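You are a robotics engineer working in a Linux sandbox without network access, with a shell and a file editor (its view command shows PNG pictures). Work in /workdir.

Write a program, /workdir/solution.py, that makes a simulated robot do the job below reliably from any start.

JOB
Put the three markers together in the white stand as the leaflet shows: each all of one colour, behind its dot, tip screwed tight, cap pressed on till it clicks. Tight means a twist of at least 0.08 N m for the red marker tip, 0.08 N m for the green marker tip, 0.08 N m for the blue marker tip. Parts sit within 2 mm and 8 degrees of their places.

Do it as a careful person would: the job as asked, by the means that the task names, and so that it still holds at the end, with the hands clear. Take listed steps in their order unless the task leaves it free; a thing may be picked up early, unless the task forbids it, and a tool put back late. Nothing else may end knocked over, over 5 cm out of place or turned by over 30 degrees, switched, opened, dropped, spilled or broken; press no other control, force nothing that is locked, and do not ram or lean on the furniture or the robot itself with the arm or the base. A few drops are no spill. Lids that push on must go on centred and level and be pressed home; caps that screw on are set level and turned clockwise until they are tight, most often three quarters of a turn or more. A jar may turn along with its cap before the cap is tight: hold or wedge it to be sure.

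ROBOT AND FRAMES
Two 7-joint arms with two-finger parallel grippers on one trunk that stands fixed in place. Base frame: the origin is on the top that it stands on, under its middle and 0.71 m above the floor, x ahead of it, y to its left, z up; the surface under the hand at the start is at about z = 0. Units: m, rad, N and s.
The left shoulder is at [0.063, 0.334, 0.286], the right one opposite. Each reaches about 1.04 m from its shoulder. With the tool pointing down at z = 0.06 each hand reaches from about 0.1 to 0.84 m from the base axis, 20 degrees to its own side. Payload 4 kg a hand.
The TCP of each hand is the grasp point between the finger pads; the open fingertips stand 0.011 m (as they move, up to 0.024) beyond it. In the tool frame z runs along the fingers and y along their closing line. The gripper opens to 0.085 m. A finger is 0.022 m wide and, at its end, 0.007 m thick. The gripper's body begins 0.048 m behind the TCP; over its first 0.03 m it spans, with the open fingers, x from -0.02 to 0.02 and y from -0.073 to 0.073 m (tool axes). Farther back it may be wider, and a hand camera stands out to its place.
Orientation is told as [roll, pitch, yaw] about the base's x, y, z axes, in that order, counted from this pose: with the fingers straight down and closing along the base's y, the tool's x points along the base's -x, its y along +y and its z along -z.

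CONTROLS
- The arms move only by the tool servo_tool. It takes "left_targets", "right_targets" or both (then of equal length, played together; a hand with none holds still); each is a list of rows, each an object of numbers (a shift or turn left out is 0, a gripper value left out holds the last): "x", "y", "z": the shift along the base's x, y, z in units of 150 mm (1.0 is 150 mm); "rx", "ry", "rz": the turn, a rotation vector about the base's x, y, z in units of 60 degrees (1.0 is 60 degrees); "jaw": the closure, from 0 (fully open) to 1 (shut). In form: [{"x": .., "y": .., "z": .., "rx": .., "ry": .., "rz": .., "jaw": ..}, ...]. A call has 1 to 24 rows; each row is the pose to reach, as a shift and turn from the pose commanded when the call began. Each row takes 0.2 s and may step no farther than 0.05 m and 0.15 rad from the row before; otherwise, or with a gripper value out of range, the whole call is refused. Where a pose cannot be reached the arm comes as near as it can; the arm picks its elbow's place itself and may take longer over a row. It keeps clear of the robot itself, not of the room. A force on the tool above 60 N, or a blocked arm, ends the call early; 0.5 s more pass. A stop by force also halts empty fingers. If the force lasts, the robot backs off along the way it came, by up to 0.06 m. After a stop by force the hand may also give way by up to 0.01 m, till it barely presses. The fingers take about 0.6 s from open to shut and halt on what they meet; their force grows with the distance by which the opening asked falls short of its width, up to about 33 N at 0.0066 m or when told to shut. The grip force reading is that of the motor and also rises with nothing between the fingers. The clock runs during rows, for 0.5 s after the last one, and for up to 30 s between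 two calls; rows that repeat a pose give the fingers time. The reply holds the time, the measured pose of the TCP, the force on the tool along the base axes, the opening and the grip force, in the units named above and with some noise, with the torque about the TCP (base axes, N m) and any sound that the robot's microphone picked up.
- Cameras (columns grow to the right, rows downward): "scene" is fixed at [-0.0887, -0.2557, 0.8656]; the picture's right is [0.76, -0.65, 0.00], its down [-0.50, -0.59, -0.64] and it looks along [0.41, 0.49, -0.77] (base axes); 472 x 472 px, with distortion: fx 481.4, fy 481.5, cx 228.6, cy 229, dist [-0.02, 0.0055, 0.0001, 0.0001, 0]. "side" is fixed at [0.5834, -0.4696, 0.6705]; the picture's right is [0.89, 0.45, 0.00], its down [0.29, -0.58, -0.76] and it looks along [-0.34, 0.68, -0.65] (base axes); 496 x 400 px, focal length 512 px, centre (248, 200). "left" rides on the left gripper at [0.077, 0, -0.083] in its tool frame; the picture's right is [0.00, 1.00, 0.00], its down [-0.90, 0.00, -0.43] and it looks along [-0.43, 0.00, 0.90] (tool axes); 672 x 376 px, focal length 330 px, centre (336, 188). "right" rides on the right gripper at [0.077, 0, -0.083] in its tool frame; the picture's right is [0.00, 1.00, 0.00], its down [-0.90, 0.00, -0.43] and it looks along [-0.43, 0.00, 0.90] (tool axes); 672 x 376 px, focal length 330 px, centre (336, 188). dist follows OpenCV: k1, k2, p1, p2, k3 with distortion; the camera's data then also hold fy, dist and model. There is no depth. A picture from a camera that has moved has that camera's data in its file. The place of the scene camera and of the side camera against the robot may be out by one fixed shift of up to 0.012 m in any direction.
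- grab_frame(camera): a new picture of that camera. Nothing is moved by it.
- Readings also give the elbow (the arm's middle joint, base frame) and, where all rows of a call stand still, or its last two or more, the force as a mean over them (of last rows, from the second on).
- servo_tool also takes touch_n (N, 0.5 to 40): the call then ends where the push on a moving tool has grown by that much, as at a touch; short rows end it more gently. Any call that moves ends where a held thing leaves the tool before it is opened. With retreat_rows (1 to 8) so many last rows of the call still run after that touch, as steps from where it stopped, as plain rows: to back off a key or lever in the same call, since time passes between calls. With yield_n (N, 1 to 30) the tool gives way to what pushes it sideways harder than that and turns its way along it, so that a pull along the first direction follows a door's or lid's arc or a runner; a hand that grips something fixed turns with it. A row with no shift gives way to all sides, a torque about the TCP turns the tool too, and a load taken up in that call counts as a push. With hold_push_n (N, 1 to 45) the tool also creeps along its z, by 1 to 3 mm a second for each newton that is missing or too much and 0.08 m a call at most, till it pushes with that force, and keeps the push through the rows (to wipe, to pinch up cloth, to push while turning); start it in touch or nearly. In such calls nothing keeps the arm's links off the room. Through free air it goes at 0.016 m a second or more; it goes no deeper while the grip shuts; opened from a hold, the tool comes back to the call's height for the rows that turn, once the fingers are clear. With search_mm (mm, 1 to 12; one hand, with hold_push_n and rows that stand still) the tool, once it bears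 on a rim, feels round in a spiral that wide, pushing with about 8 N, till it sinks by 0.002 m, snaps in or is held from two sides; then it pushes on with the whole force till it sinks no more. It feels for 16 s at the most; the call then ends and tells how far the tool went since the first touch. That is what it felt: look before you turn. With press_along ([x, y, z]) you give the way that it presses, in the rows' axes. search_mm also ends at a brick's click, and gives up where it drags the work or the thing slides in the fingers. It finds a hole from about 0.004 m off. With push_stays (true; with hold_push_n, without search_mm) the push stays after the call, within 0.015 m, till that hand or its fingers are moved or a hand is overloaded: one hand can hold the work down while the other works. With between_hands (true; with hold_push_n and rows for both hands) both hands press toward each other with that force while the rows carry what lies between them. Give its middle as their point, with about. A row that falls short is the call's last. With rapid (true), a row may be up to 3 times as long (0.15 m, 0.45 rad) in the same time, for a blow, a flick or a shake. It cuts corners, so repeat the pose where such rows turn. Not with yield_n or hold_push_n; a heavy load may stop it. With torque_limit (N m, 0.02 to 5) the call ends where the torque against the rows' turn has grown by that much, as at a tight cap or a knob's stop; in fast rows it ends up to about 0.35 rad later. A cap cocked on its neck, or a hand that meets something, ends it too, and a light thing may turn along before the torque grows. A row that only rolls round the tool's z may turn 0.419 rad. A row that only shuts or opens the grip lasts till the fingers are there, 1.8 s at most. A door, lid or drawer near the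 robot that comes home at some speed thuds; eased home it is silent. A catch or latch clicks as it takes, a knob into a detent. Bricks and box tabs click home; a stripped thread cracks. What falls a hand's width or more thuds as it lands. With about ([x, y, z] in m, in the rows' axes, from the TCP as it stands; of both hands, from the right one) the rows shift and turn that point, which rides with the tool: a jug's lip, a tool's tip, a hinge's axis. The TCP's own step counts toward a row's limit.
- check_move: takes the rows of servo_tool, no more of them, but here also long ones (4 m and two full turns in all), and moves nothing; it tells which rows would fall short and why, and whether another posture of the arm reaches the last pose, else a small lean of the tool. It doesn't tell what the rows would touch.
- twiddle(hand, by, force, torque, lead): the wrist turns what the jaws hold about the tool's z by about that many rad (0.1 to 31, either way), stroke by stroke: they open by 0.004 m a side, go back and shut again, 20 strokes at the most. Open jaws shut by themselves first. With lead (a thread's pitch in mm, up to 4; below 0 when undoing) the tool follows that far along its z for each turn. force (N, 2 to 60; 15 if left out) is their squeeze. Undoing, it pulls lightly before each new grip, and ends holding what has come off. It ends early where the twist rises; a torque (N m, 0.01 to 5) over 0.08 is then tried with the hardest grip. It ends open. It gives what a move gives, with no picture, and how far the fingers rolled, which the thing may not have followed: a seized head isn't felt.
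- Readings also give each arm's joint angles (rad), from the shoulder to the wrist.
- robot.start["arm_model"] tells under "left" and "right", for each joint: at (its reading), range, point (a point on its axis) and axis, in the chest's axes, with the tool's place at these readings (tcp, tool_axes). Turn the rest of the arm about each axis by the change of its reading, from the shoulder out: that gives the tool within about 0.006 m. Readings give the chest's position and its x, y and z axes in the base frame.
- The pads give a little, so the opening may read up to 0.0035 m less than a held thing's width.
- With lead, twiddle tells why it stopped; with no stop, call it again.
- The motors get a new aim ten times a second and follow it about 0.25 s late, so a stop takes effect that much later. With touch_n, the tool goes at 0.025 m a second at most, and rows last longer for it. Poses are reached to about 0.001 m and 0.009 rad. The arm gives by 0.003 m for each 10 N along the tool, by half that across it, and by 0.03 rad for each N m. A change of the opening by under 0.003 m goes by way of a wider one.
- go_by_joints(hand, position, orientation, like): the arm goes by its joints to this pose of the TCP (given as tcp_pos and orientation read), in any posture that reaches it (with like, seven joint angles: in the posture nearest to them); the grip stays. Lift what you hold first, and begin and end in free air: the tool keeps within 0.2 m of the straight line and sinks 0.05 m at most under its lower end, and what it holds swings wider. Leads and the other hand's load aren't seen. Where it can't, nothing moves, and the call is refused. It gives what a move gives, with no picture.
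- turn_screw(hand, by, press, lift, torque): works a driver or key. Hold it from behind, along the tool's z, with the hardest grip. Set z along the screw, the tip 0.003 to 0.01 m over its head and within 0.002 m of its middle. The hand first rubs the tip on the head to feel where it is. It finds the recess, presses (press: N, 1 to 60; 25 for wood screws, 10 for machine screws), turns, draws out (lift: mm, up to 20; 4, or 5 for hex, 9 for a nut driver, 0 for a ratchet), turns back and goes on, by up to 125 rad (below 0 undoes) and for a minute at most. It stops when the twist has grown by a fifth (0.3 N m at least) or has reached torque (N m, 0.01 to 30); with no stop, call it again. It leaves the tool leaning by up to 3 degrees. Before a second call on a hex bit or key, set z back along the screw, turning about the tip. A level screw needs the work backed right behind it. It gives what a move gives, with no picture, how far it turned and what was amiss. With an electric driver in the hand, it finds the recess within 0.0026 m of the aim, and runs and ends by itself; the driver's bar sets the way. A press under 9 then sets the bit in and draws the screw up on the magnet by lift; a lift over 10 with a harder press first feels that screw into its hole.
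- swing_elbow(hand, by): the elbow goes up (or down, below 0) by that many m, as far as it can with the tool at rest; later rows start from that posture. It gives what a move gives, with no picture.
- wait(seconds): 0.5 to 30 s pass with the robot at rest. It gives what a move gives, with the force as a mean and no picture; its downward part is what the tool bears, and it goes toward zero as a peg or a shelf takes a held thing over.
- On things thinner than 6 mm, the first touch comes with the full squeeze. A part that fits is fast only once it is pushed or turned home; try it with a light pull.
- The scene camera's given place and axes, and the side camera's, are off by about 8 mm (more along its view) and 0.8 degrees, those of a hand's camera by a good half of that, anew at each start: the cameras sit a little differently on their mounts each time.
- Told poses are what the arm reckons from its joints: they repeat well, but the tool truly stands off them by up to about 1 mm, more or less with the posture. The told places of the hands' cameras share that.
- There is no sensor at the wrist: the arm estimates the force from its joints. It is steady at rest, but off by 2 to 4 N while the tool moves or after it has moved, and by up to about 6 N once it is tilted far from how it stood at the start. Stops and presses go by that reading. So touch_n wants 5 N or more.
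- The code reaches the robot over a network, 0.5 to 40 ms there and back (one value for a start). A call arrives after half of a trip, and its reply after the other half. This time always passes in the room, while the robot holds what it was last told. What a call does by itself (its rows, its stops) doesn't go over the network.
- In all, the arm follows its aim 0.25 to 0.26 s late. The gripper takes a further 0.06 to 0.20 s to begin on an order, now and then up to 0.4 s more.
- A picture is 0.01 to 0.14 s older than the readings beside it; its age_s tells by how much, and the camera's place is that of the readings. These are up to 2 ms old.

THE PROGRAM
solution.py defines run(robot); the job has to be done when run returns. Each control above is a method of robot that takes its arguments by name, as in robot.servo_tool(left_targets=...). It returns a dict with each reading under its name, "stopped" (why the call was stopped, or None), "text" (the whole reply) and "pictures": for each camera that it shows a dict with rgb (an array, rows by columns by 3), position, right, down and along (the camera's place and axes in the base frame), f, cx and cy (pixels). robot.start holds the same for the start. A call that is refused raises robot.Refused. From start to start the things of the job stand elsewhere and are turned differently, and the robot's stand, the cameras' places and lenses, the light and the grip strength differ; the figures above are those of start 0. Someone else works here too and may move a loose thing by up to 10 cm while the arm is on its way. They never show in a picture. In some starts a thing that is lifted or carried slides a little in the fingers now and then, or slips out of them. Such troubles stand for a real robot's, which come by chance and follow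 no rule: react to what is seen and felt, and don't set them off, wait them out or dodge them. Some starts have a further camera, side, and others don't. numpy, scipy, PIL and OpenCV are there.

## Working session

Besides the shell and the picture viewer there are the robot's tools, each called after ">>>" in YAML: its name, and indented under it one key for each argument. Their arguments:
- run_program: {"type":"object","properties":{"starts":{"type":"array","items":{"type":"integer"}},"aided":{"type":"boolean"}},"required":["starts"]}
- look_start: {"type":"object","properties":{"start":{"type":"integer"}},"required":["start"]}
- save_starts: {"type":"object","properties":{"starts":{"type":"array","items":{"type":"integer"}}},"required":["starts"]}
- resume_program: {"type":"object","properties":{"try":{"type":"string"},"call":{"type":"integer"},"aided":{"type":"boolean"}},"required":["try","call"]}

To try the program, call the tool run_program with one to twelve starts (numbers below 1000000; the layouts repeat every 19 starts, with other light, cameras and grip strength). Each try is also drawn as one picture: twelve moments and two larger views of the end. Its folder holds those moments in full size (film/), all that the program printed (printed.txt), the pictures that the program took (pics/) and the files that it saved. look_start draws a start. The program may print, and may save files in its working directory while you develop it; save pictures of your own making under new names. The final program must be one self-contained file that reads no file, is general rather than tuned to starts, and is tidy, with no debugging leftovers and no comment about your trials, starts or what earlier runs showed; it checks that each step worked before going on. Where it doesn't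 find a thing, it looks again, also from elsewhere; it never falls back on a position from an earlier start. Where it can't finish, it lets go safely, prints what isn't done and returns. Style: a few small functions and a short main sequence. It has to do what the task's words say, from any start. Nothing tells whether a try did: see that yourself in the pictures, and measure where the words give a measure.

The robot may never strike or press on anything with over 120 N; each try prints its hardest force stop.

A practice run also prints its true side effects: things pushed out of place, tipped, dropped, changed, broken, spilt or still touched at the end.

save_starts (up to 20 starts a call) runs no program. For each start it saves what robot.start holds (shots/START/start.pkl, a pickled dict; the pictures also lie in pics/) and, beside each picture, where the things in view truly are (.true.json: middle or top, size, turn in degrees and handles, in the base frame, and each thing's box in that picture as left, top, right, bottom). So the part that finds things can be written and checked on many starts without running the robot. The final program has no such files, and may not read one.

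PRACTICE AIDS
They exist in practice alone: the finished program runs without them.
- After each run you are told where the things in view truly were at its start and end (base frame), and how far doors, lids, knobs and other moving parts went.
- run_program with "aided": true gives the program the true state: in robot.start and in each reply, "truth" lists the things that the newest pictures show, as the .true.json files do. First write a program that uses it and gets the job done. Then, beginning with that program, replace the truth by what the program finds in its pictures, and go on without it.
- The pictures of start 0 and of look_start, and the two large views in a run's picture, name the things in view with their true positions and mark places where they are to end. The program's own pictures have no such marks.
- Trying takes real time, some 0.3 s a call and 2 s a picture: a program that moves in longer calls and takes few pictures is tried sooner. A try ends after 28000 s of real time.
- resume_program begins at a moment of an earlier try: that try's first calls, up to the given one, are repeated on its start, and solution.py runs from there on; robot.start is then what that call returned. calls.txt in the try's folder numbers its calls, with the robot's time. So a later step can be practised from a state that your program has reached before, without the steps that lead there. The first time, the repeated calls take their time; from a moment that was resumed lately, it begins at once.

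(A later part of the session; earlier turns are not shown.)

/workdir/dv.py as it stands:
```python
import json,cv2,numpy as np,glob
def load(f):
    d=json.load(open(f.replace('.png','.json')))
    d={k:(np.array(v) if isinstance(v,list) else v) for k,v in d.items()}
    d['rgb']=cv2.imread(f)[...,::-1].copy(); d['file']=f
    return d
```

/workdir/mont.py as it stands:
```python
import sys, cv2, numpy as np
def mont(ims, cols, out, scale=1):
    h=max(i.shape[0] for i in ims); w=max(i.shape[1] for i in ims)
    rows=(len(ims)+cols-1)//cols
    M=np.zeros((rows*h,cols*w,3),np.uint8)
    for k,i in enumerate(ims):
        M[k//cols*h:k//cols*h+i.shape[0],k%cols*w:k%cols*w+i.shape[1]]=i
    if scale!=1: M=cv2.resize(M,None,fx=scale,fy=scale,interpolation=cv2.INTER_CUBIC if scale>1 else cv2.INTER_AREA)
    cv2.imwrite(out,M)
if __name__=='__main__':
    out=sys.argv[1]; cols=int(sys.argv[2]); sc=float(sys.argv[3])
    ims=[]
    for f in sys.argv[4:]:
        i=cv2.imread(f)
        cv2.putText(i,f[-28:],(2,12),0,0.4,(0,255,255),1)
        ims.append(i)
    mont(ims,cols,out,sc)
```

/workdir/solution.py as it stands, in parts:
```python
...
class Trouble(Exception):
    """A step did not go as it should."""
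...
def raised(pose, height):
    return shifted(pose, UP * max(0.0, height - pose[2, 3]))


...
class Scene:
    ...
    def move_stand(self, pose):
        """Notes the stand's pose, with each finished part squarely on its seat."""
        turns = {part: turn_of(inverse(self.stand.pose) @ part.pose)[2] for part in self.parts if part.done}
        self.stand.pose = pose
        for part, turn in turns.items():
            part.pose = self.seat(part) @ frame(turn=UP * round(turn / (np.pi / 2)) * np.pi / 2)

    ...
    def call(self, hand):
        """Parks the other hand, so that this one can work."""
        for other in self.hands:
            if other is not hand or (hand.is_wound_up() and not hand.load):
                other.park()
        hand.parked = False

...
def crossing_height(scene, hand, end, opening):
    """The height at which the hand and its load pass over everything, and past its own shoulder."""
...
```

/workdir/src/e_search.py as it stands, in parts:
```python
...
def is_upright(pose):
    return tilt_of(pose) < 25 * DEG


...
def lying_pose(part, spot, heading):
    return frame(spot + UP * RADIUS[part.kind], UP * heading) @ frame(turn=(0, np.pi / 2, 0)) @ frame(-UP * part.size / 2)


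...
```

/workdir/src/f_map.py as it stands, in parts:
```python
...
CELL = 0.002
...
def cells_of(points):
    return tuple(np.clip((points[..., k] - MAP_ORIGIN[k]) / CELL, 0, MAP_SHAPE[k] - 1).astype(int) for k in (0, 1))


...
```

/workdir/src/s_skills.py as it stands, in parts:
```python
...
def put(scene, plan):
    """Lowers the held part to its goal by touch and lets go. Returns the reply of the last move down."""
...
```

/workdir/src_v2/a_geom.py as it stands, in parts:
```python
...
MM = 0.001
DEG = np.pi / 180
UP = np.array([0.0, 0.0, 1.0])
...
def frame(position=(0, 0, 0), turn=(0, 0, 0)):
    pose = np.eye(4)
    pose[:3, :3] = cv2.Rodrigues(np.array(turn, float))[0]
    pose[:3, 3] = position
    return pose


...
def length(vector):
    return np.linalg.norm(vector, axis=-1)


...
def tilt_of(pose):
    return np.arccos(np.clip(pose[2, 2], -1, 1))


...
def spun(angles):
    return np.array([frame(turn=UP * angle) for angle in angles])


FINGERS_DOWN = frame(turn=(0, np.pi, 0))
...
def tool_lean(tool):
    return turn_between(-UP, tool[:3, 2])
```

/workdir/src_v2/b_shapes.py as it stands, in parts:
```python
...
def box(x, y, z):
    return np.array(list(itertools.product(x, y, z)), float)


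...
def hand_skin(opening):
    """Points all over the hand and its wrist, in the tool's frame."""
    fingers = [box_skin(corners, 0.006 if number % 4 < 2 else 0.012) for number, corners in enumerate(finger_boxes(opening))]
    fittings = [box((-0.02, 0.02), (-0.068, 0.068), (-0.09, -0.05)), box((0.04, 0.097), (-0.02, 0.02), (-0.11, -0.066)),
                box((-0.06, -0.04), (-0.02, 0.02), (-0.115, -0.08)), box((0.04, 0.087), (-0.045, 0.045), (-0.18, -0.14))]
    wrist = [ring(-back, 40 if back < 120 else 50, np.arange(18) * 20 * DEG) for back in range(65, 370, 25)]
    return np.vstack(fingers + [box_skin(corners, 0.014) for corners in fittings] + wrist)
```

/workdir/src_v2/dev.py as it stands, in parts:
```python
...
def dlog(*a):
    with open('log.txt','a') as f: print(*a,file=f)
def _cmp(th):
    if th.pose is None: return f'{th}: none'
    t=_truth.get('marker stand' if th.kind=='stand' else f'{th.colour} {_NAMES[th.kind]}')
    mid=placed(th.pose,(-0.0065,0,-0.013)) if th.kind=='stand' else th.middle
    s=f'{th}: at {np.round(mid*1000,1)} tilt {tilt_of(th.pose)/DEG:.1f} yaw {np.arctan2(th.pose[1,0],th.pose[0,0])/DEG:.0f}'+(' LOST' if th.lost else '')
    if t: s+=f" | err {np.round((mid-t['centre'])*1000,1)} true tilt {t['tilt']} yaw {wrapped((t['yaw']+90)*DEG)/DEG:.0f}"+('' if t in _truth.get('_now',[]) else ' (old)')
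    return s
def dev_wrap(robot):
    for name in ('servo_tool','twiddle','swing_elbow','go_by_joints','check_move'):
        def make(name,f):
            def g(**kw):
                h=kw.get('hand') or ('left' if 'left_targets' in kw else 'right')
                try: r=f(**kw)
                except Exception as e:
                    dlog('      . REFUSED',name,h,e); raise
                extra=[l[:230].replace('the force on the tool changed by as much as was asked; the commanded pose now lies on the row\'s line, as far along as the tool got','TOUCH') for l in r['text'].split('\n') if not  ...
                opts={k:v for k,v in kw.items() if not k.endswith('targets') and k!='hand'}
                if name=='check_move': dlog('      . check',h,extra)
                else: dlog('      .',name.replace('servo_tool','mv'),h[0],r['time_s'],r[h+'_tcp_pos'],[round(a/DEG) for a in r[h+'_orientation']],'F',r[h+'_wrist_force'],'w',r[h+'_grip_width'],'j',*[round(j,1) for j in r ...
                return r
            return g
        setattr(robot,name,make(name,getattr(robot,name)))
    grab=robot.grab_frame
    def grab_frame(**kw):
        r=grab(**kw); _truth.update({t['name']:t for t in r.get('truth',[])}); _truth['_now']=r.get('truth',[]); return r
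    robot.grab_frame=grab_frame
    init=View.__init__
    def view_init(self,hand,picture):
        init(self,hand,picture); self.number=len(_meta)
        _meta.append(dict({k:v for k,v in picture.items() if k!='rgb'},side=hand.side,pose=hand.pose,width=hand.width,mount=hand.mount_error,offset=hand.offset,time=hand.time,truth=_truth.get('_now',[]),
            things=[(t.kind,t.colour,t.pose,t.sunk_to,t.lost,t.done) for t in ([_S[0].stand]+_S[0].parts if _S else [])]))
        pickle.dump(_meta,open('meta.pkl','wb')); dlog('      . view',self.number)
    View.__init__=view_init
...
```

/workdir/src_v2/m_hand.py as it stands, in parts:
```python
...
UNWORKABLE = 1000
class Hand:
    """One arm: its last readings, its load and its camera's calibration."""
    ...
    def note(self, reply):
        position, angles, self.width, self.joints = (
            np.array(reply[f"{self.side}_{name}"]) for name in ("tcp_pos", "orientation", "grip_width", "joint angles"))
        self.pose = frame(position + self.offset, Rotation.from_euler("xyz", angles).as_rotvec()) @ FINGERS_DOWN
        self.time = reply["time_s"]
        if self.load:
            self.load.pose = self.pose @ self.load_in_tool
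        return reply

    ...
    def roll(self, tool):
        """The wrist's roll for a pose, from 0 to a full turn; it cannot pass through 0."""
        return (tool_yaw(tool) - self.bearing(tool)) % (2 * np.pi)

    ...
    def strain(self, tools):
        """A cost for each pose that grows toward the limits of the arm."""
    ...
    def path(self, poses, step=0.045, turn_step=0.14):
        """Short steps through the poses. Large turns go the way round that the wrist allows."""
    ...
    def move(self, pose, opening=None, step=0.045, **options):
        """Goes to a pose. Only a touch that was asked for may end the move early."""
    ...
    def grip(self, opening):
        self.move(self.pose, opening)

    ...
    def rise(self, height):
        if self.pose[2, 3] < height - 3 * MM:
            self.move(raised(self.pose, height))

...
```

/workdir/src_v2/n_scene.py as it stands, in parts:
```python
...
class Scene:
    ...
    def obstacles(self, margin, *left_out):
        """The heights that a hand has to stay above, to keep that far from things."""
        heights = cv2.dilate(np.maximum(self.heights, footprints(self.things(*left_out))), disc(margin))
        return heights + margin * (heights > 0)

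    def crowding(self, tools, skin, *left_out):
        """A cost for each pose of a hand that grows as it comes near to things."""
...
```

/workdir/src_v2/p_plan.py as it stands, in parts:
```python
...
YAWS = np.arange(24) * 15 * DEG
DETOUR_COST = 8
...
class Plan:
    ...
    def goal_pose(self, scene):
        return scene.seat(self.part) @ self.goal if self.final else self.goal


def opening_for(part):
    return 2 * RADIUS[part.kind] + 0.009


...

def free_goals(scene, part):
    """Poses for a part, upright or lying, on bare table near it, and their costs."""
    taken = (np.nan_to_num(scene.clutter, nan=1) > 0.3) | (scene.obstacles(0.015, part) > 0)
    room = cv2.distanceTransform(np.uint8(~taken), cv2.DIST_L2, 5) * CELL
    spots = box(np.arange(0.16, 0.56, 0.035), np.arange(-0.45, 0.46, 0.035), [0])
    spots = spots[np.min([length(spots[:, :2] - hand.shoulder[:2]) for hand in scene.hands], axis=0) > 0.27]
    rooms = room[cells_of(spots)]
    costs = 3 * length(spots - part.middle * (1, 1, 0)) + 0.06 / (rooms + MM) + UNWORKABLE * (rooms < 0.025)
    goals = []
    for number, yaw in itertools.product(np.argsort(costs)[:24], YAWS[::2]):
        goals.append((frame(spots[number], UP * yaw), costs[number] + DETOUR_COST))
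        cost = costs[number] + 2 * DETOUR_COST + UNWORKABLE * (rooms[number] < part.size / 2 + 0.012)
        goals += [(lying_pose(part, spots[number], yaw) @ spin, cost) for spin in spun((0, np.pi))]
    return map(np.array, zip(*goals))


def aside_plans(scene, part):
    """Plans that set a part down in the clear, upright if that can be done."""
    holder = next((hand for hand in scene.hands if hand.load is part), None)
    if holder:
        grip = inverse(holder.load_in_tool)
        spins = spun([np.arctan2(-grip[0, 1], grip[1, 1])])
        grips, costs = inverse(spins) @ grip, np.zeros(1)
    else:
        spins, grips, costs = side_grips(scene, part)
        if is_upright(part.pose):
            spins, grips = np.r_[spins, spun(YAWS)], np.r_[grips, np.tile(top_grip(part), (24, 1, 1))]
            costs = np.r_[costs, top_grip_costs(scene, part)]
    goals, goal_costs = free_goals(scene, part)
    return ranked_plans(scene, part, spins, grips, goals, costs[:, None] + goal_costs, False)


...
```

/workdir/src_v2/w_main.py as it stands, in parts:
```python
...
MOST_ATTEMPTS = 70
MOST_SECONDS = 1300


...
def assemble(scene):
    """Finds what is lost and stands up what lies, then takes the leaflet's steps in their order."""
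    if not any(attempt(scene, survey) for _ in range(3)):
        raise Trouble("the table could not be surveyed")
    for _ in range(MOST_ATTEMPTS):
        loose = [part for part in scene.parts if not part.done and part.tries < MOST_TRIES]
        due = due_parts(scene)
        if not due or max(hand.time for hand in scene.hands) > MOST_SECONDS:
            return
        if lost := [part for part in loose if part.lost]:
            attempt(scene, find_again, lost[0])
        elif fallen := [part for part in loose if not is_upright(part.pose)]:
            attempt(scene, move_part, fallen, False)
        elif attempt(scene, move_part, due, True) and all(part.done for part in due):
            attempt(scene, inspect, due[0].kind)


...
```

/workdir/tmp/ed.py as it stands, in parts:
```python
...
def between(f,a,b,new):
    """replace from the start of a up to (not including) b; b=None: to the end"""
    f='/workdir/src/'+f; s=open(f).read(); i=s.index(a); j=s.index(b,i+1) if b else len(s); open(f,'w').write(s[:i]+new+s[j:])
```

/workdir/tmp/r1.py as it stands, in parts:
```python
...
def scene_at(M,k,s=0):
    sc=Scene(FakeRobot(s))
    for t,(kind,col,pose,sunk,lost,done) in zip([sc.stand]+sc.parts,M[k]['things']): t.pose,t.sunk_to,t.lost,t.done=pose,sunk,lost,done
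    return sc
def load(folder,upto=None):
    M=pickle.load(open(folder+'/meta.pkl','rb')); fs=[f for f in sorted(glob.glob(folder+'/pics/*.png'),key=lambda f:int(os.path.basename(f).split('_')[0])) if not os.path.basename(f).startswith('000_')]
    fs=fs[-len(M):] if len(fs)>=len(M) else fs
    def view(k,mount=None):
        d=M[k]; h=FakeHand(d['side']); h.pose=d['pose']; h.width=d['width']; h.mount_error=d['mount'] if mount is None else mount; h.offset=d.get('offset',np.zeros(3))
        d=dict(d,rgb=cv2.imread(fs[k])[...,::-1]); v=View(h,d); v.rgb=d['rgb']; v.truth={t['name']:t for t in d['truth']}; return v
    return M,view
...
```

```bash
cd /workdir && cat tmp/mv.py; grep -n -B14 -A12 '!! put\|slipped\|left the' runs/011_start9/log.txt | cut -c1-330 | head -80; ls runs | tr '\n' ' '
```

```text
import pickle,sys,numpy as np,re
for f in sys.argv[1:]:
    M=pickle.load(open(f+'/meta.pkl','rb')); last={}; out=[]
    for k,d in enumerate(M):
        for t in d['truth']:
            c=np.array(t['centre']); n=t['name']
            if n in last:
                e=np.linalg.norm(c-last[n][0])
                own=re.match(r'(red|green|blue) (marker (barrel|tip|cap)|ink cartridge)$',n)
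                held=np.linalg.norm(c[:2]-d['pose'][:2,3])<0.07 and d['width']<0.03
                if e>0.003 and not held and not (own and last[n][2]): out.append(f'v{k} {n} {np.round((c-last[n][0])*1000)}')
            last[n]=(c,k,np.linalg.norm(c[:2]-d['pose'][:2,3])<0.07 and d['width']<0.03)
    print(f[5:],out)
121-      . mv l 166.8 [0.294, -0.0955, 0.1089] [0, 0, -163] F [-0.2, 1.1, 0.6] w 0.0352 j 1.5 0.7 0.7 1.7 -0.5 0.9 -0.9 ez 0.6  
122-  put (0.1s) red barrel released
123-      . mv l 167.8 [0.2944, -0.0959, 0.1594] [0, 0, -163] F [0.0, -0.4, -0.6] w 0.0352 j 1.5 0.6 0.7 1.6 -0.5 1.1 -1.0 ez 0.62  
124-      . check left ['every row is in reach']
125-  best_plan (0.1s) blue barrel try 1 cost 1.3 left final=True pick[0.545  0.425  0.0858] roll 65 lean 0 gz 0.085 put[0.291  0.0208 0.1095] roll 250 lean 0 goaltilt 0
126-      . mv l 168.6 [0.2944, -0.0957, 0.1662] [0, 0, -163] F [-0.6, 0.1, 0.1] w 0.0352 j 1.5 0.6 0.7 1.6 -0.4 1.1 -1.0 ez 0.63  
127-      . mv l 172.3 [0.5452, 0.4255, 0.1654] [0, 0, 75] F [0.0, 1.1, 0.2] w 0.0352 j -0.4 0.6 -0.3 1.5 0.2 1.0 1.9 ez 0.64  
128-      . view 32
129-  approach (0.1s) True blue barrel: at [544.8 424.9  49.2] tilt 0.0 yaw 59 | err [-1.2 -0.1  0.2] true tilt 0 yaw 60 lk 0.92
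130-      . mv l 174.1 [0.545, 0.4249, 0.1273] [0, 0, 74] F [-0.3, 1.1, 0.5] w 0.0352 j -0.4 0.6 -0.3 1.6 0.2 0.9 1.9 ez 0.62  
131-      . mv l 176.8 [0.545, 0.4247, 0.0857] [0, 0, 74] F [-1.0, 0.8, 0.4] w 0.0352 j -0.4 0.7 -0.3 1.6 0.3 0.8 1.8 ez 0.61 {'touch_n': 8} 
132-      . mv l 177.9 [0.5449, 0.4247, 0.0856] [0, 0, 74] F [-1.2, 0.7, 0.5] w 0.0253 j -0.4 0.7 -0.3 1.6 0.3 0.8 1.8 ez 0.61  
133-      . mv l 179.0 [0.5451, 0.4251, 0.116] [0, 0, 74] F [-0.1, 1.0, -0.5] w 0.0253 j -0.4 0.7 -0.3 1.6 0.2 0.9 1.8 ez 0.62  
134-      . mv l 179.9 [0.5448, 0.4256, 0.1999] [0, 0, 74] F [-0.1, 0.4, -1.3] w 0.0253 j -0.4 0.6 -0.3 1.5 0.2 1.1 1.9 ez 0.64  
135:      . mv l 182.7 [0.3931, 0.1825, 0.2] [0, 0, 147] F [-1.2, 0.9, 0.7] w 0.0 j 0.5 0.3 0.1 1.9 -0.0 1.0 0.2 ez 0.69  ['heard: thud', 'stopped in row 11 (left hand): the held thing left the tool; the commanded pose is now the measured one']
136:  !! put the left hand did not get there: stopped in row 11 (left hand): the held thing left the tool; the commanded pose is now the measured one
137-      . mv l 184.8 [0.3936, 0.1831, 0.1999] [0, 0, 147] F [-1.5, 0.7, 0.5] w 0.0349 j 0.5 0.3 0.1 1.9 -0.0 1.0 0.2 ez 0.69  
138-  recover (0.0s) ok
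139-      . mv l 185.7 [0.3932, 0.1829, 0.2707] [0, 0, 147] F [-1.0, 0.6, 0.4] w 0.0349 j 0.5 0.2 0.1 1.8 -0.0 1.2 0.2 ez 0.7  
140-      . mv l 189.0 [0.3939, 0.1833, 0.2696] [0, 0, 36] F [-1.3, 0.2, 0.4] w 0.0851 j 0.2 0.2 -0.2 1.8 0.0 1.2 2.1 ez 0.7  
141-      . view 33
142-      . mv l 193.6 [0.3938, 0.1834, 0.2695] [0, 0, 156] F [-0.8, 0.2, 0.1] w 0.0851 j 0.4 0.2 0.0 1.8 -0.0 1.2 0.0 ez 0.7  
143-      . view 34
144-      . mv l 198.2 [0.3928, 0.1831, 0.27] [0, 0, -85] F [-0.1, 0.1, -1.1] w 0.0851 j 0.7 0.2 0.3 1.8 -0.1 1.2 -2.0 ez 0.7  
145-      . view 35
146-  notice_changes (0.1s) ['blue barrel']
147-  find_again (1.1s) blue barrel: at [387.3 376.9  13.5] tilt 89.8 yaw 39 | err [-1.7  0.9  0.5] true tilt 90 yaw 113
148-      . check left ['every row is in reach']
002_start0 003_start0 004_start0 005_start0 006_start0 007_start0 007_start1 007_start5 007_start9 008_start10 008_start11 008_start2 008_start3 008_start4 008_start6 008_start7 008_start8 009_start12 009_start13 009_start14 009_start15 009_start16 009_start17 009_start18 010_start12 010_start15 010_start17 010_start5 011_start0 011_start17 011_start9 012_start1 012_start10 012_start12 012_start13 012_start14 012_start2 012_start3 012_start4 012_start5 012_start6 012_start7 012_start8 013_start19 013_start22 013_start27 013_start28 013_start30 013_start31 013_start34 013_start35 013_start36 013_start37 013_start41 013_start46 
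```

```bash
cd /workdir && cat tmp/p1.py; cat lab.py | head -50
```

```text
# offline planner test with true places
from lab import *
class FakeRobot:
    class Refused(Exception): pass
    def __init__(s,n): s.start=pickle.load(open(f'/workdir/shots/{n}/start.pkl','rb'))
def describe(p,scene):
    pick=p.part.pose@p.grip; put=p.goal_pose(scene)@p.grip
    return f"{p.part} {p.cost:.1f} {p.hand.side[0]} final={p.final} pick{pick[:3,3]} roll {p.hand.roll(pick)/DEG:.0f} lean {length(tool_lean(pick))/DEG:.0f} grip z {p.grip[2,3]:.3f} put{put[:3,3]} roll {p.hand.roll(put)/DEG:.0f} lean {length(tool_lean(put))/DEG:.0f} goaltilt {tilt_of(p.goal)/DEG:.0f}"
def scene_of(s):
    f=f'tmp/scene{s}.pkl'
    sc=Scene(FakeRobot(s))
    if not os.path.exists(f):
        V,T,st=calibrated(s); sc.stand.pose=st; recognise(sc,V)
        C=clutter_map(V,sc.things())
        pickle.dump((st,[(p.pose,p.sunk_to,p.lost) for p in sc.parts],C,T),open(f,'wb'))
    st,P,C,T=pickle.load(open(f,'rb')); sc.stand.pose=st; sc.clutter=C
    for p,(a,b,c) in zip(sc.parts,P): p.pose,p.sunk_to,p.lost=a,b,c
    import json
    for g in glob.glob(f'shots/{s}/pics/*.true.json'):
        d=json.load(open(g)); d=d if isinstance(d,list) else d.get('things',d); T.update({t['name']:t for t in d})
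    L=T.get('marker leaflet',dict(centre=[st[0,3]+0.345,0.2,0.133],yaw=-90)); Q=placed(inverse(frame(L['centre'],UP*(L['yaw']+90)*DEG)),MAP_POINTS.reshape(-1,3)).reshape(MAP_POINTS.shape)
    if np.cos((L['yaw']+90)*DEG)<0: Q=-Q
    sc.heights=np.float32(np.clip((Q[...,0]+0.0965)*2.05,0,0.275)*(abs(Q[...,1])<0.214))
    if 'phone stand' in T: sc.heights[length(MAP_POINTS[...,:2]-T['phone stand']['centre'][:2])<0.035]=0.07
    for middle, radius in [(np.zeros(3), 0.085)] + [(hand.shoulder, 0.052) for hand in sc.hands]:
        sc.heights[length(MAP_POINTS[..., :2] - middle[:2]) < radius] = 0.3
    return sc
if __name__=='__main__':
  for s in map(int,sys.argv[1:]):
    sc=scene_of(s); print('==',s,[str(p) for p in sc.parts if p.lost])
    while parts:=[p for p in fallen_parts(sc) if not p.lost]:
        t=time.time(); plans=sorted([q for p in parts for q in aside_plans(sc,p)],key=lambda p:p.cost)
        if not plans: print('NO PLAN',parts[0]); break
        p=plans[0]; print(describe(p,sc),f'{time.time()-t:.1f}s'); p.part.pose=p.goal; p.part.tries+=1; p.part.sunk_to=-1
    out=[]
    while parts:=[p for p in due_parts(sc) if not p.lost]:
        plans=sorted([q for p in parts if is_upright(p.pose) for q in final_plans(sc,p)],key=lambda p:p.cost)
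        if not plans: print('NO PLAN',parts[0]); break
        p=plans[0]; out.append(f'{p.part.colour[0]}{p.part.kind[:3]}{p.hand.side[0].upper()} {p.cost:.1f}'+('*' if p.part.kind=='barrel' and length(turn_of(p.goal))>0.1 else ''))
        p.part.pose=p.goal_pose(sc); p.part.done=True
        for h in sc.hands: h.parked=h is not p.hand
    print('  '.join(out))
"""offline helpers"""
import pickle,sys,glob,os,time
import numpy as np
np.set_printoptions(precision=3,suppress=True,linewidth=200)
for _f in sorted(glob.glob('/workdir/src/[a-w]_*.py')): exec(compile(open(_f).read(),_f,'exec'))
from mont import mont
class FakeHand:
    def __init__(s,side='right'): s.mount_error=np.eye(4); s.side=side; s.offset=np.zeros(3)
def views_of(s,folder='data'):
    D=pickle.load(open(f'/workdir/{folder}/{s}.pkl','rb')); H={}; V=[]; T={}
    for d in D:
        h=H.setdefault(d['side'],FakeHand(d['side']))
        h.pose=d['pose']; h.width=d['width']; v=View(h,d); v.rgb=d['rgb']; v.tag=d['tag']; V.append(v)
        T.update({t['name']:t for t in d['truth']})
    return V,T
def calibrated(s,folder='data'):
    V,T=views_of(s,folder)
    for side in {v.hand.side for v in V}:
        W=[v for v in V if v.hand.side==side]
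        e,st=calibrate(W)
        W[0].hand.mount_error=e; [v.mount() for v in W]
    return V,T,st
NAMES={'barrel':'marker barrel','cartridge':'ink cartridge','tip':'marker tip','cap':'marker cap'}
def true_things(T):
    out=[]
    for c in COLOURS:
        for k,n in NAMES.items():
            t=T[f'{c} {n}']; th=Thing(k,c); th.tilt=t['tilt']
            th.pose=frame(t['centre'],UP*(t['yaw']+90)*DEG)@frame((0,0,-th.size/2)); out.append(th)
    return out
def overlay(view,things,scale=4,crop=None,pad=14,others=(),marks=True):
    im=cv2.resize((np.clip(view.rgb*view.gains*0.62,0,1)**0.85*255).astype(np.uint8)[...,::-1],None,fx=scale,fy=scale,interpolation=cv2.INTER_CUBIC)
    own=[p for t in things for p in outlines(view,t)]
    E=visible_edges(view,own,[p for t in others for p in outlines(view,t)])
    if len(E) and marks:
        for e in E:
            cv2.circle(im,tuple(np.rint((e[3:5]+0.5)*scale-0.5).astype(int).tolist()),1 if scale>2 else 0,(0,255,255),-1)
    if crop:
        c=(view.pixels(things[0].middle)+0.5)*scale
        im=cv2.getRectSubPix(im,crop,(float(c[0]),float(c[1])))
    return im
from dv import load as load_pic
CAM_IN_TOOL=np.eye(4); CAM_IN_TOOL[:3,:3]=Rotation.from_matrix(np.array([[0,1,0],[-0.9013,0,-0.4332],[-0.4332,0,0.9013]]).T).as_matrix(); CAM_IN_TOOL[:3,3]=(0.077,0,-0.083)
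def file_view(f,mount=np.eye(4),width=0.085):
    d=load_pic(f); h=FakeHand(); h.width=width; h.mount_error=mount
    told=frame(d['position'],Rotation.from_matrix(np.transpose([d['right'],d['down'],d['along']])).as_rotvec())
    h.pose=told@inverse(CAM_IN_TOOL); v=View(h,d); v.rgb=d['rgb']; return v
def run_views(folder):
    M=pickle.load(open(folder+'/meta.pkl','rb')); fs=[f for f in sorted(glob.glob(folder+'/pics/*.png'),key=lambda f:int(os.path.basename(f).split('_')[0])) if not os.path.basename(f).startswith('000_')]
    H={}; V=[]; T={}
```

```bash
cd /workdir && cat > tmp/e2.py <<'EOF'
from tmp.ed import *
between('p_plan.py','def free_goals(scene, part):','def aside_plans','''def standing_up_costs(scene, part, poses):
    """For each lying pose of a part, the cost of the slanting grip that would stand it up from there."""
    grips = frame((-0.013, 0, part.size / 2 + 0.012), (0, -45 * DEG, 0)) @ FINGERS_DOWN @ spun((0, np.pi))
    picks = (poses[:, None] @ grips).reshape(-1, 4, 4)
    costs = np.min([hand.strain(picks) for hand in scene.hands], axis=0) + scene.crowding(picks, hand_skin(opening_for(part)), part)
    return np.minimum(costs.reshape(-1, 2).min(1), 2 * DETOUR_COST)


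def free_goals(scene, part):
    """Poses for a part, upright or lying, on bare table near it, and their costs."""
    taken = (np.nan_to_num(scene.clutter, nan=1) > 0.3) | (scene.obstacles(0.015, part) > 0)
    room = cv2.distanceTransform(np.uint8(~taken), cv2.DIST_L2, 5) * CELL
    spots = box(np.arange(0.16, 0.56, 0.035), np.arange(-0.45, 0.46, 0.035), [0])
    spots = spots[np.min([length(spots[:, :2] - hand.shoulder[:2]) for hand in scene.hands], axis=0) > 0.27]
    rooms = room[cells_of(spots)]
    costs = 3 * length(spots - part.middle * (1, 1, 0)) + 0.06 / (rooms + MM) + UNWORKABLE * (rooms < 0.025) + DETOUR_COST
    spots, rooms, costs = (np.repeat(values[np.argsort(costs)[:24]], 12, axis=0) for values in (spots, rooms, costs))
    yaws = np.tile(YAWS[::2], 24)
    standing = np.array([frame(spot, UP * yaw) for spot, yaw in zip(spots, yaws)])
    lying = np.array([lying_pose(part, spot, yaw) for spot, yaw in zip(spots, yaws)])
    later = DETOUR_COST + standing_up_costs(scene, part, lying) + UNWORKABLE * (rooms < part.size / 2 + 0.012)
    return np.r_[standing, lying, lying @ frame(turn=UP * np.pi)], np.r_[costs, costs + later, costs + later]


''')
EOF
./py tmp/e2.py; cat > tmp/p2.py <<'EOF'
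# replay of planning from a logged view: stand up everything that lies
exec(open('tmp/r1.py').read().split("if __name__")[0])
def describe(p,scene):
    pick=p.part.pose@p.grip; put=p.goal_pose(scene)@p.grip
    return f"{p.part} {p.cost:.1f} {p.hand.side[0]} final={p.final} pick{pick[:3,3]} roll {p.hand.roll(pick)/DEG:.0f} lean {length(tool_lean(pick))/DEG:.0f} grip z {p.grip[2,3]:.3f} put{put[:3,3]} roll {p.hand.roll(put)/DEG:.0f} lean {length(tool_lean(put))/DEG:.0f} goaltilt {tilt_of(p.goal)/DEG:.0f} axis {p.goal[:3,2]}"
for folder in sys.argv[1:]:
    M,view=load(folder); sc=scene_at(M,28); sc.heights,sc.clutter=pickle.load(open(folder+'/maps.pkl','rb')); print(folder)
    while parts:=[p for p in sc.parts if not is_upright(p.pose) and p.tries<6]:
        t=time.time(); plans=sorted([q for p in parts for q in aside_plans(sc,p)],key=lambda p:p.cost)
        if not plans: print('NO PLAN',parts[0]); break
        p=plans[0]; print('  ',describe(p,sc),f'{time.time()-t:.1f}s'); p.part.pose=p.goal; p.part.tries+=1; p.part.sunk_to=-1
EOF
OMP_NUM_THREADS=1 ./py tmp/p2.py runs/013_start{41,22,27,46,28,36,31} runs/012_start{1,5,12,13}
```

```text
runs/013_start41
   red barrel 14.5 r final=False pick[ 0.21  -0.124  0.042] roll 208 lean 44 grip z 0.031 put[ 0.538 -0.392  0.031] roll 274 lean 45 goaltilt 0 axis [0. 0. 1.] 1.7s
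   blue cap 38.3 l final=False pick[ 0.231 -0.081  0.044] roll 148 lean 16 grip z 0.002 put[0.457 0.24  0.028] roll 166 lean 15 goaltilt 90 axis [-0.866  0.5    0.   ] 0.8s
   blue cap 34.8 l final=False pick[0.443 0.248 0.026] roll 163 lean 0 grip z 0.018 put[0.478 0.248 0.026] roll 162 lean 0 goaltilt 90 axis [-0.866  0.5    0.   ] 1.0s
   blue cap 34.7 l final=False pick[0.478 0.248 0.026] roll 162 lean 0 grip z 0.018 put[0.478 0.248 0.026] roll 162 lean 0 goaltilt 90 axis [-0.866  0.5    0.   ] 0.7s
   blue cap 34.8 l final=False pick[0.478 0.248 0.026] roll 162 lean 0 grip z 0.018 put[0.443 0.248 0.026] roll 163 lean 0 goaltilt 90 axis [-0.866  0.5    0.   ] 0.7s
   blue cap 35.0 l final=False pick[0.443 0.248 0.026] roll 163 lean 0 grip z 0.018 put[0.478 0.283 0.026] roll 157 lean 0 goaltilt 90 axis [-0.866  0.5    0.   ] 0.7s
   blue cap 35.0 l final=False pick[0.478 0.283 0.026] roll 157 lean 0 grip z 0.018 put[0.478 0.286 0.026] roll 217 lean 0 goaltilt 90 axis [-0.866 -0.5    0.   ] 0.6s
runs/013_start22
   red barrel 14.6 r final=False pick[ 0.211 -0.128  0.044] roll 208 lean 44 grip z 0.028 put[ 0.545 -0.116  0.028] roll 270 lean 45 goaltilt 0 axis [0. 0. 1.] 1.7s
   blue cap 38.3 l final=False pick[ 0.231 -0.081  0.044] roll 149 lean 17 grip z 0.002 put[0.457 0.24  0.028] roll 166 lean 15 goaltilt 90 axis [-0.866  0.5    0.   ] 0.7s
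   blue cap 34.8 l final=False pick[0.446 0.246 0.028] roll 166 lean 15 grip z 0.014 put[0.446 0.246 0.028] roll 166 lean 15 goaltilt 90 axis [-0.866  0.5    0.   ] 0.5s
   blue cap 34.9 l final=False pick[0.443 0.248 0.026] roll 163 lean 0 grip z 0.018 put[0.478 0.248 0.026] roll 162 lean 0 goaltilt 90 axis [-0.866  0.5    0.   ] 0.5s
   blue cap 34.8 l final=False pick[0.478 0.248 0.026] roll 162 lean 0 grip z 0.018 put[0.478 0.248 0.026] roll 162 lean 0 goaltilt 90 axis [-0.866  0.5    0.   ] 0.5s
   blue cap 35.0 l final=False pick[0.478 0.248 0.026] roll 162 lean 0 grip z 0.018 put[0.478 0.251 0.026] roll 221 lean 0 goaltilt 90 axis [-0.866 -0.5    0.   ] 0.6s
   blue cap 14.5 l final=False pick[0.466 0.245 0.026] roll 253 lean 45 grip z 0.031 put[0.44  0.263 0.031] roll 248 lean 45 goaltilt 0 axis [0. 0. 1.] 0.8s
runs/013_start27
   green cap 16.3 r final=False pick[0.356 0.213 0.045] roll 274 lean 28 grip z 0.027 put[0.467 0.376 0.028] roll 179 lean 60 goaltilt 0 axis [0. 0. 1.] 0.6s
runs/013_start46
   green cap 16.2 r final=False pick[0.354 0.213 0.045] roll 275 lean 28 grip z 0.028 put[0.467 0.376 0.028] roll 179 lean 60 goaltilt 0 axis [0. 0. 1.] 0.6s
runs/013_start28
   blue barrel 16.1 l final=False pick[0.449 0.273 0.029] roll 245 lean 46 grip z 0.090 put[0.536 0.41  0.09 ] roll 257 lean 45 goaltilt 0 axis [0. 0. 1.] 1.0s
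runs/013_start36
   red barrel 16.0 r final=False pick[ 0.193 -0.087  0.05 ] roll 190 lean 30 grip z 0.025 put[ 0.534 -0.294  0.025] roll 270 lean 60 goaltilt 0 axis [0. 0. 1.] 1.0s
runs/013_start31
   blue barrel 27.4 l final=False pick[0.332 0.328 0.035] roll 224 lean 45 grip z 0.028 put[ 0.526 -0.264  0.028] roll 211 lean 45 goaltilt 0 axis [0. 0. 1.] 1.0s
runs/012_start1
   red barrel 16.6 l final=False pick[0.459 0.208 0.028] roll 244 lean 46 grip z 0.028 put[ 0.532 -0.127  0.028] roll 202 lean 45 goaltilt 0 axis [0. 0. 1.] 1.0s
runs/012_start5
   green barrel 40.1 r final=False pick[ 0.51  -0.097  0.036] roll 240 lean 44 grip z -0.000 put[0.475 0.131 0.037] roll 239 lean 45 goaltilt 90 axis [0. 1. 0.] 1.9s
   green barrel 11.9 l final=False pick[0.475 0.193 0.026] roll 259 lean 45 grip z 0.061 put[0.463 0.138 0.061] roll 265 lean 45 goaltilt 0 axis [0. 0. 1.] 1.8s
   blue barrel 40.7 l final=False pick[0.483 0.056 0.04 ] roll 169 lean 0 grip z 0.012 put[0.443 0.268 0.041] roll 160 lean 0 goaltilt 90 axis [ 0.866 -0.5    0.   ] 0.8s
   blue barrel 17.6 l final=False pick[0.454 0.262 0.035] roll 166 lean 30 grip z 0.025 put[0.464 0.301 0.025] roll 285 lean 60 goaltilt 0 axis [0. 0. 1.] 0.7s
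runs/012_start12
   blue barrel 27.4 l final=False pick[0.331 0.328 0.035] roll 224 lean 45 grip z 0.028 put[ 0.491 -0.264  0.028] roll 214 lean 45 goaltilt 0 axis [0. 0. 1.] 0.7s
runs/012_start13
   red barrel 40.9 l final=False pick[ 0.208 -0.249  0.04 ] roll 204 lean 1 grip z 0.012 put[0.493 0.177 0.041] roll 260 lean 0 goaltilt 90 axis [-0.5   -0.866  0.   ] 0.8s
   red barrel 12.2 l final=False pick[0.484 0.16  0.026] roll 290 lean 45 grip z 0.031 put[0.475 0.158 0.031] roll 264 lean 45 goaltilt 0 axis [0. 0. 1.] 0.9s
```

```bash
cd /workdir && cat > tmp/e3.py <<'EOF'
from tmp.ed import *
sub('p_plan.py','''    grips = frame((-0.013, 0, part.size / 2 + 0.012), (0, -45 * DEG, 0)) @ FINGERS_DOWN @ spun((0, np.pi))
''','''    grips = frame(UP * part.size / 2, (0, -45 * DEG, 0)) @ FINGERS_DOWN @ frame(-UP * 0.022) @ spun((0, np.pi))
''')
EOF
./py tmp/e3.py; OMP_NUM_THREADS=1 ./py tmp/p2.py runs/013_start{41,22,27} runs/012_start{5,13}
```

```text
runs/013_start41
   red barrel 14.5 r final=False pick[ 0.21  -0.124  0.042] roll 208 lean 44 grip z 0.031 put[ 0.538 -0.392  0.031] roll 274 lean 45 goaltilt 0 axis [0. 0. 1.] 1.2s
   blue cap 22.7 l final=False pick[ 0.231 -0.081  0.044] roll 148 lean 16 grip z 0.002 put[0.44  0.231 0.028] roll 116 lean 15 goaltilt 90 axis [0. 1. 0.] 0.6s
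   blue cap 12.3 l final=False pick[0.44  0.26  0.026] roll 249 lean 45 grip z 0.031 put[0.433 0.273 0.031] roll 284 lean 45 goaltilt 0 axis [0. 0. 1.] 0.7s
runs/013_start22
   red barrel 14.6 r final=False pick[ 0.211 -0.128  0.044] roll 208 lean 44 grip z 0.028 put[ 0.545 -0.116  0.028] roll 270 lean 45 goaltilt 0 axis [0. 0. 1.] 1.4s
   blue cap 22.7 l final=False pick[ 0.231 -0.081  0.044] roll 149 lean 17 grip z 0.002 put[0.44  0.231 0.028] roll 116 lean 15 goaltilt 90 axis [0. 1. 0.] 0.6s
   blue cap 12.5 l final=False pick[0.44  0.26  0.026] roll 249 lean 45 grip z 0.031 put[0.468 0.308 0.031] roll 276 lean 45 goaltilt 0 axis [0. 0. 1.] 0.6s
runs/013_start27
   green cap 16.3 r final=False pick[0.356 0.213 0.045] roll 274 lean 28 grip z 0.027 put[0.467 0.376 0.028] roll 179 lean 60 goaltilt 0 axis [0. 0. 1.] 0.7s
runs/012_start5
   green barrel 24.4 r final=False pick[ 0.51  -0.097  0.036] roll 240 lean 44 grip z -0.000 put[0.475 0.131 0.037] roll 239 lean 45 goaltilt 90 axis [0. 1. 0.] 2.0s
   green barrel 12.0 l final=False pick[0.475 0.193 0.026] roll 259 lean 45 grip z 0.061 put[0.468 0.238 0.061] roll 284 lean 45 goaltilt 0 axis [0. 0. 1.] 2.0s
   blue barrel 24.9 l final=False pick[0.483 0.056 0.04 ] roll 169 lean 0 grip z 0.012 put[0.475 0.182 0.041] roll 110 lean 0 goaltilt 90 axis [-0. -1.  0.] 1.0s
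   blue barrel 12.3 r final=False pick[0.475 0.132 0.026] roll 239 lean 45 grip z 0.061 put[0.462 0.145 0.061] roll 291 lean 45 goaltilt 0 axis [0. 0. 1.] 1.0s
runs/012_start13
   red barrel 25.4 l final=False pick[ 0.208 -0.249  0.04 ] roll 204 lean 1 grip z 0.012 put[0.475 0.108 0.041] roll 119 lean 0 goaltilt 90 axis [0. 1. 0.] 1.0s
   red barrel 11.7 l final=False pick[0.475 0.158 0.026] roll 264 lean 45 grip z 0.061 put[0.463 0.138 0.061] roll 265 lean 45 goaltilt 0 axis [0. 0. 1.] 0.8s
```

```bash
cd /workdir && cat > tmp/e4.py <<'EOF'
from tmp.ed import *
sub('w_main.py','MOST_SECONDS = 1300\n','')
sub('w_main.py','if not due or max(hand.time for hand in scene.hands) > MOST_SECONDS:','if not due:')
sub('m_hand.py','''        self.time = reply["time_s"]
''','')
sub('dev.py','''def dev_wrap(robot):''','''_note=Hand.note
def _note2(self,reply):
    self.time=reply['time_s']; return _note(self,reply)
Hand.note=_note2
_due=due_parts
def due_parts(scene):
    return _due(scene) if max(h.time for h in scene.hands)<1700 else []
def dev_wrap(robot):''')
EOF
./py tmp/e4.py; cat > src/fault.py <<'EOF'

# DEV: made-up faults, to exercise the recovery code in practice runs
import os, re
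_rng=np.random.default_rng(int((re.findall(r'start(\d+)',os.getcwd()) or [os.getpid()])[-1]))
P_DROP,P_PART,P_STAND=0.17,0.1,0.06
_count={'drop':0}
_travel=travel
def travel(scene,hand,pose,opening=None):
    if hand.load and length(pose[:2,3]-hand.pose[:2,3])>0.04 and _count['drop']<3 and _rng.random()<P_DROP:
        _count['drop']+=1
        scene.call(hand)
        height=crossing_height(scene,hand,pose,hand.width); hand.rise(height)
        steps=hand.path([raised(pose,height)]); k=int(_rng.integers(0,len(steps)))
        dlog('  ** FAULT drop',hand.load,'at',steps[k][:3,3])
        hand.move(steps[k]); hand.move(steps[min(k+1,len(steps)-1)],0.04); hand.grip(0)
        raise Trouble('made-up slip')
    return _travel(scene,hand,pose,opening)
def _random_move(point,turn):
    a=_rng.uniform(0,2*np.pi); d=_rng.uniform(0.02,0.1)
    return frame(point+d*np.array([np.cos(a),np.sin(a),0]),UP*_rng.uniform(-turn,turn)*DEG)@frame(-point)
_approach=approach
def approach(scene,plan):
    if _rng.random()<P_PART:
        m=_random_move(plan.part.middle,40); plan.part.pose=m@plan.part.pose; dlog('  ** FAULT belief',_cmp(plan.part))
    return _approach(scene,plan)
_put=put
def put(scene,plan):
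    if plan.final and _rng.random()<P_STAND:
        m=_random_move(scene.stand.middle,20); m[:3,3]*=1; scene.move_stand(m@scene.stand.pose); dlog('  ** FAULT belief',_cmp(scene.stand))
    return _put(scene,plan)
EOF
cat > build.sh <<'EOF'
# usage: sh build.sh [final|fault]
if [ "$1" = final ]; then cat src/[a-w]_*.py > solution.py; elif [ "$1" = fault ]; then cat src/[a-w]_*.py src/dev.py src/fault.py > solution.py; else cat src/[a-w]_*.py src/dev.py > solution.py; fi
python3 -c "import ast;ast.parse(open('solution.py').read())"; python3 -m pyflakes solution.py 2>/dev/null | head; wc -l solution.py
EOF
sh build.sh final; cp solution.py final_v1.py; sh build.sh fault; head -5 runs/013_start19/printed.txt; ls runs/013_start19
```

```text
1442 solution.py
1559 solution.py
All three markers are put together.
time 685.8 views 60 tries [1, 1, 1, 1, 1, 1, 1, 1, 1, 1, 1, 1]
calls.txt
film
film.png
log.txt
maps.pkl
meta.pkl
pics
printed.txt
solution.py
```

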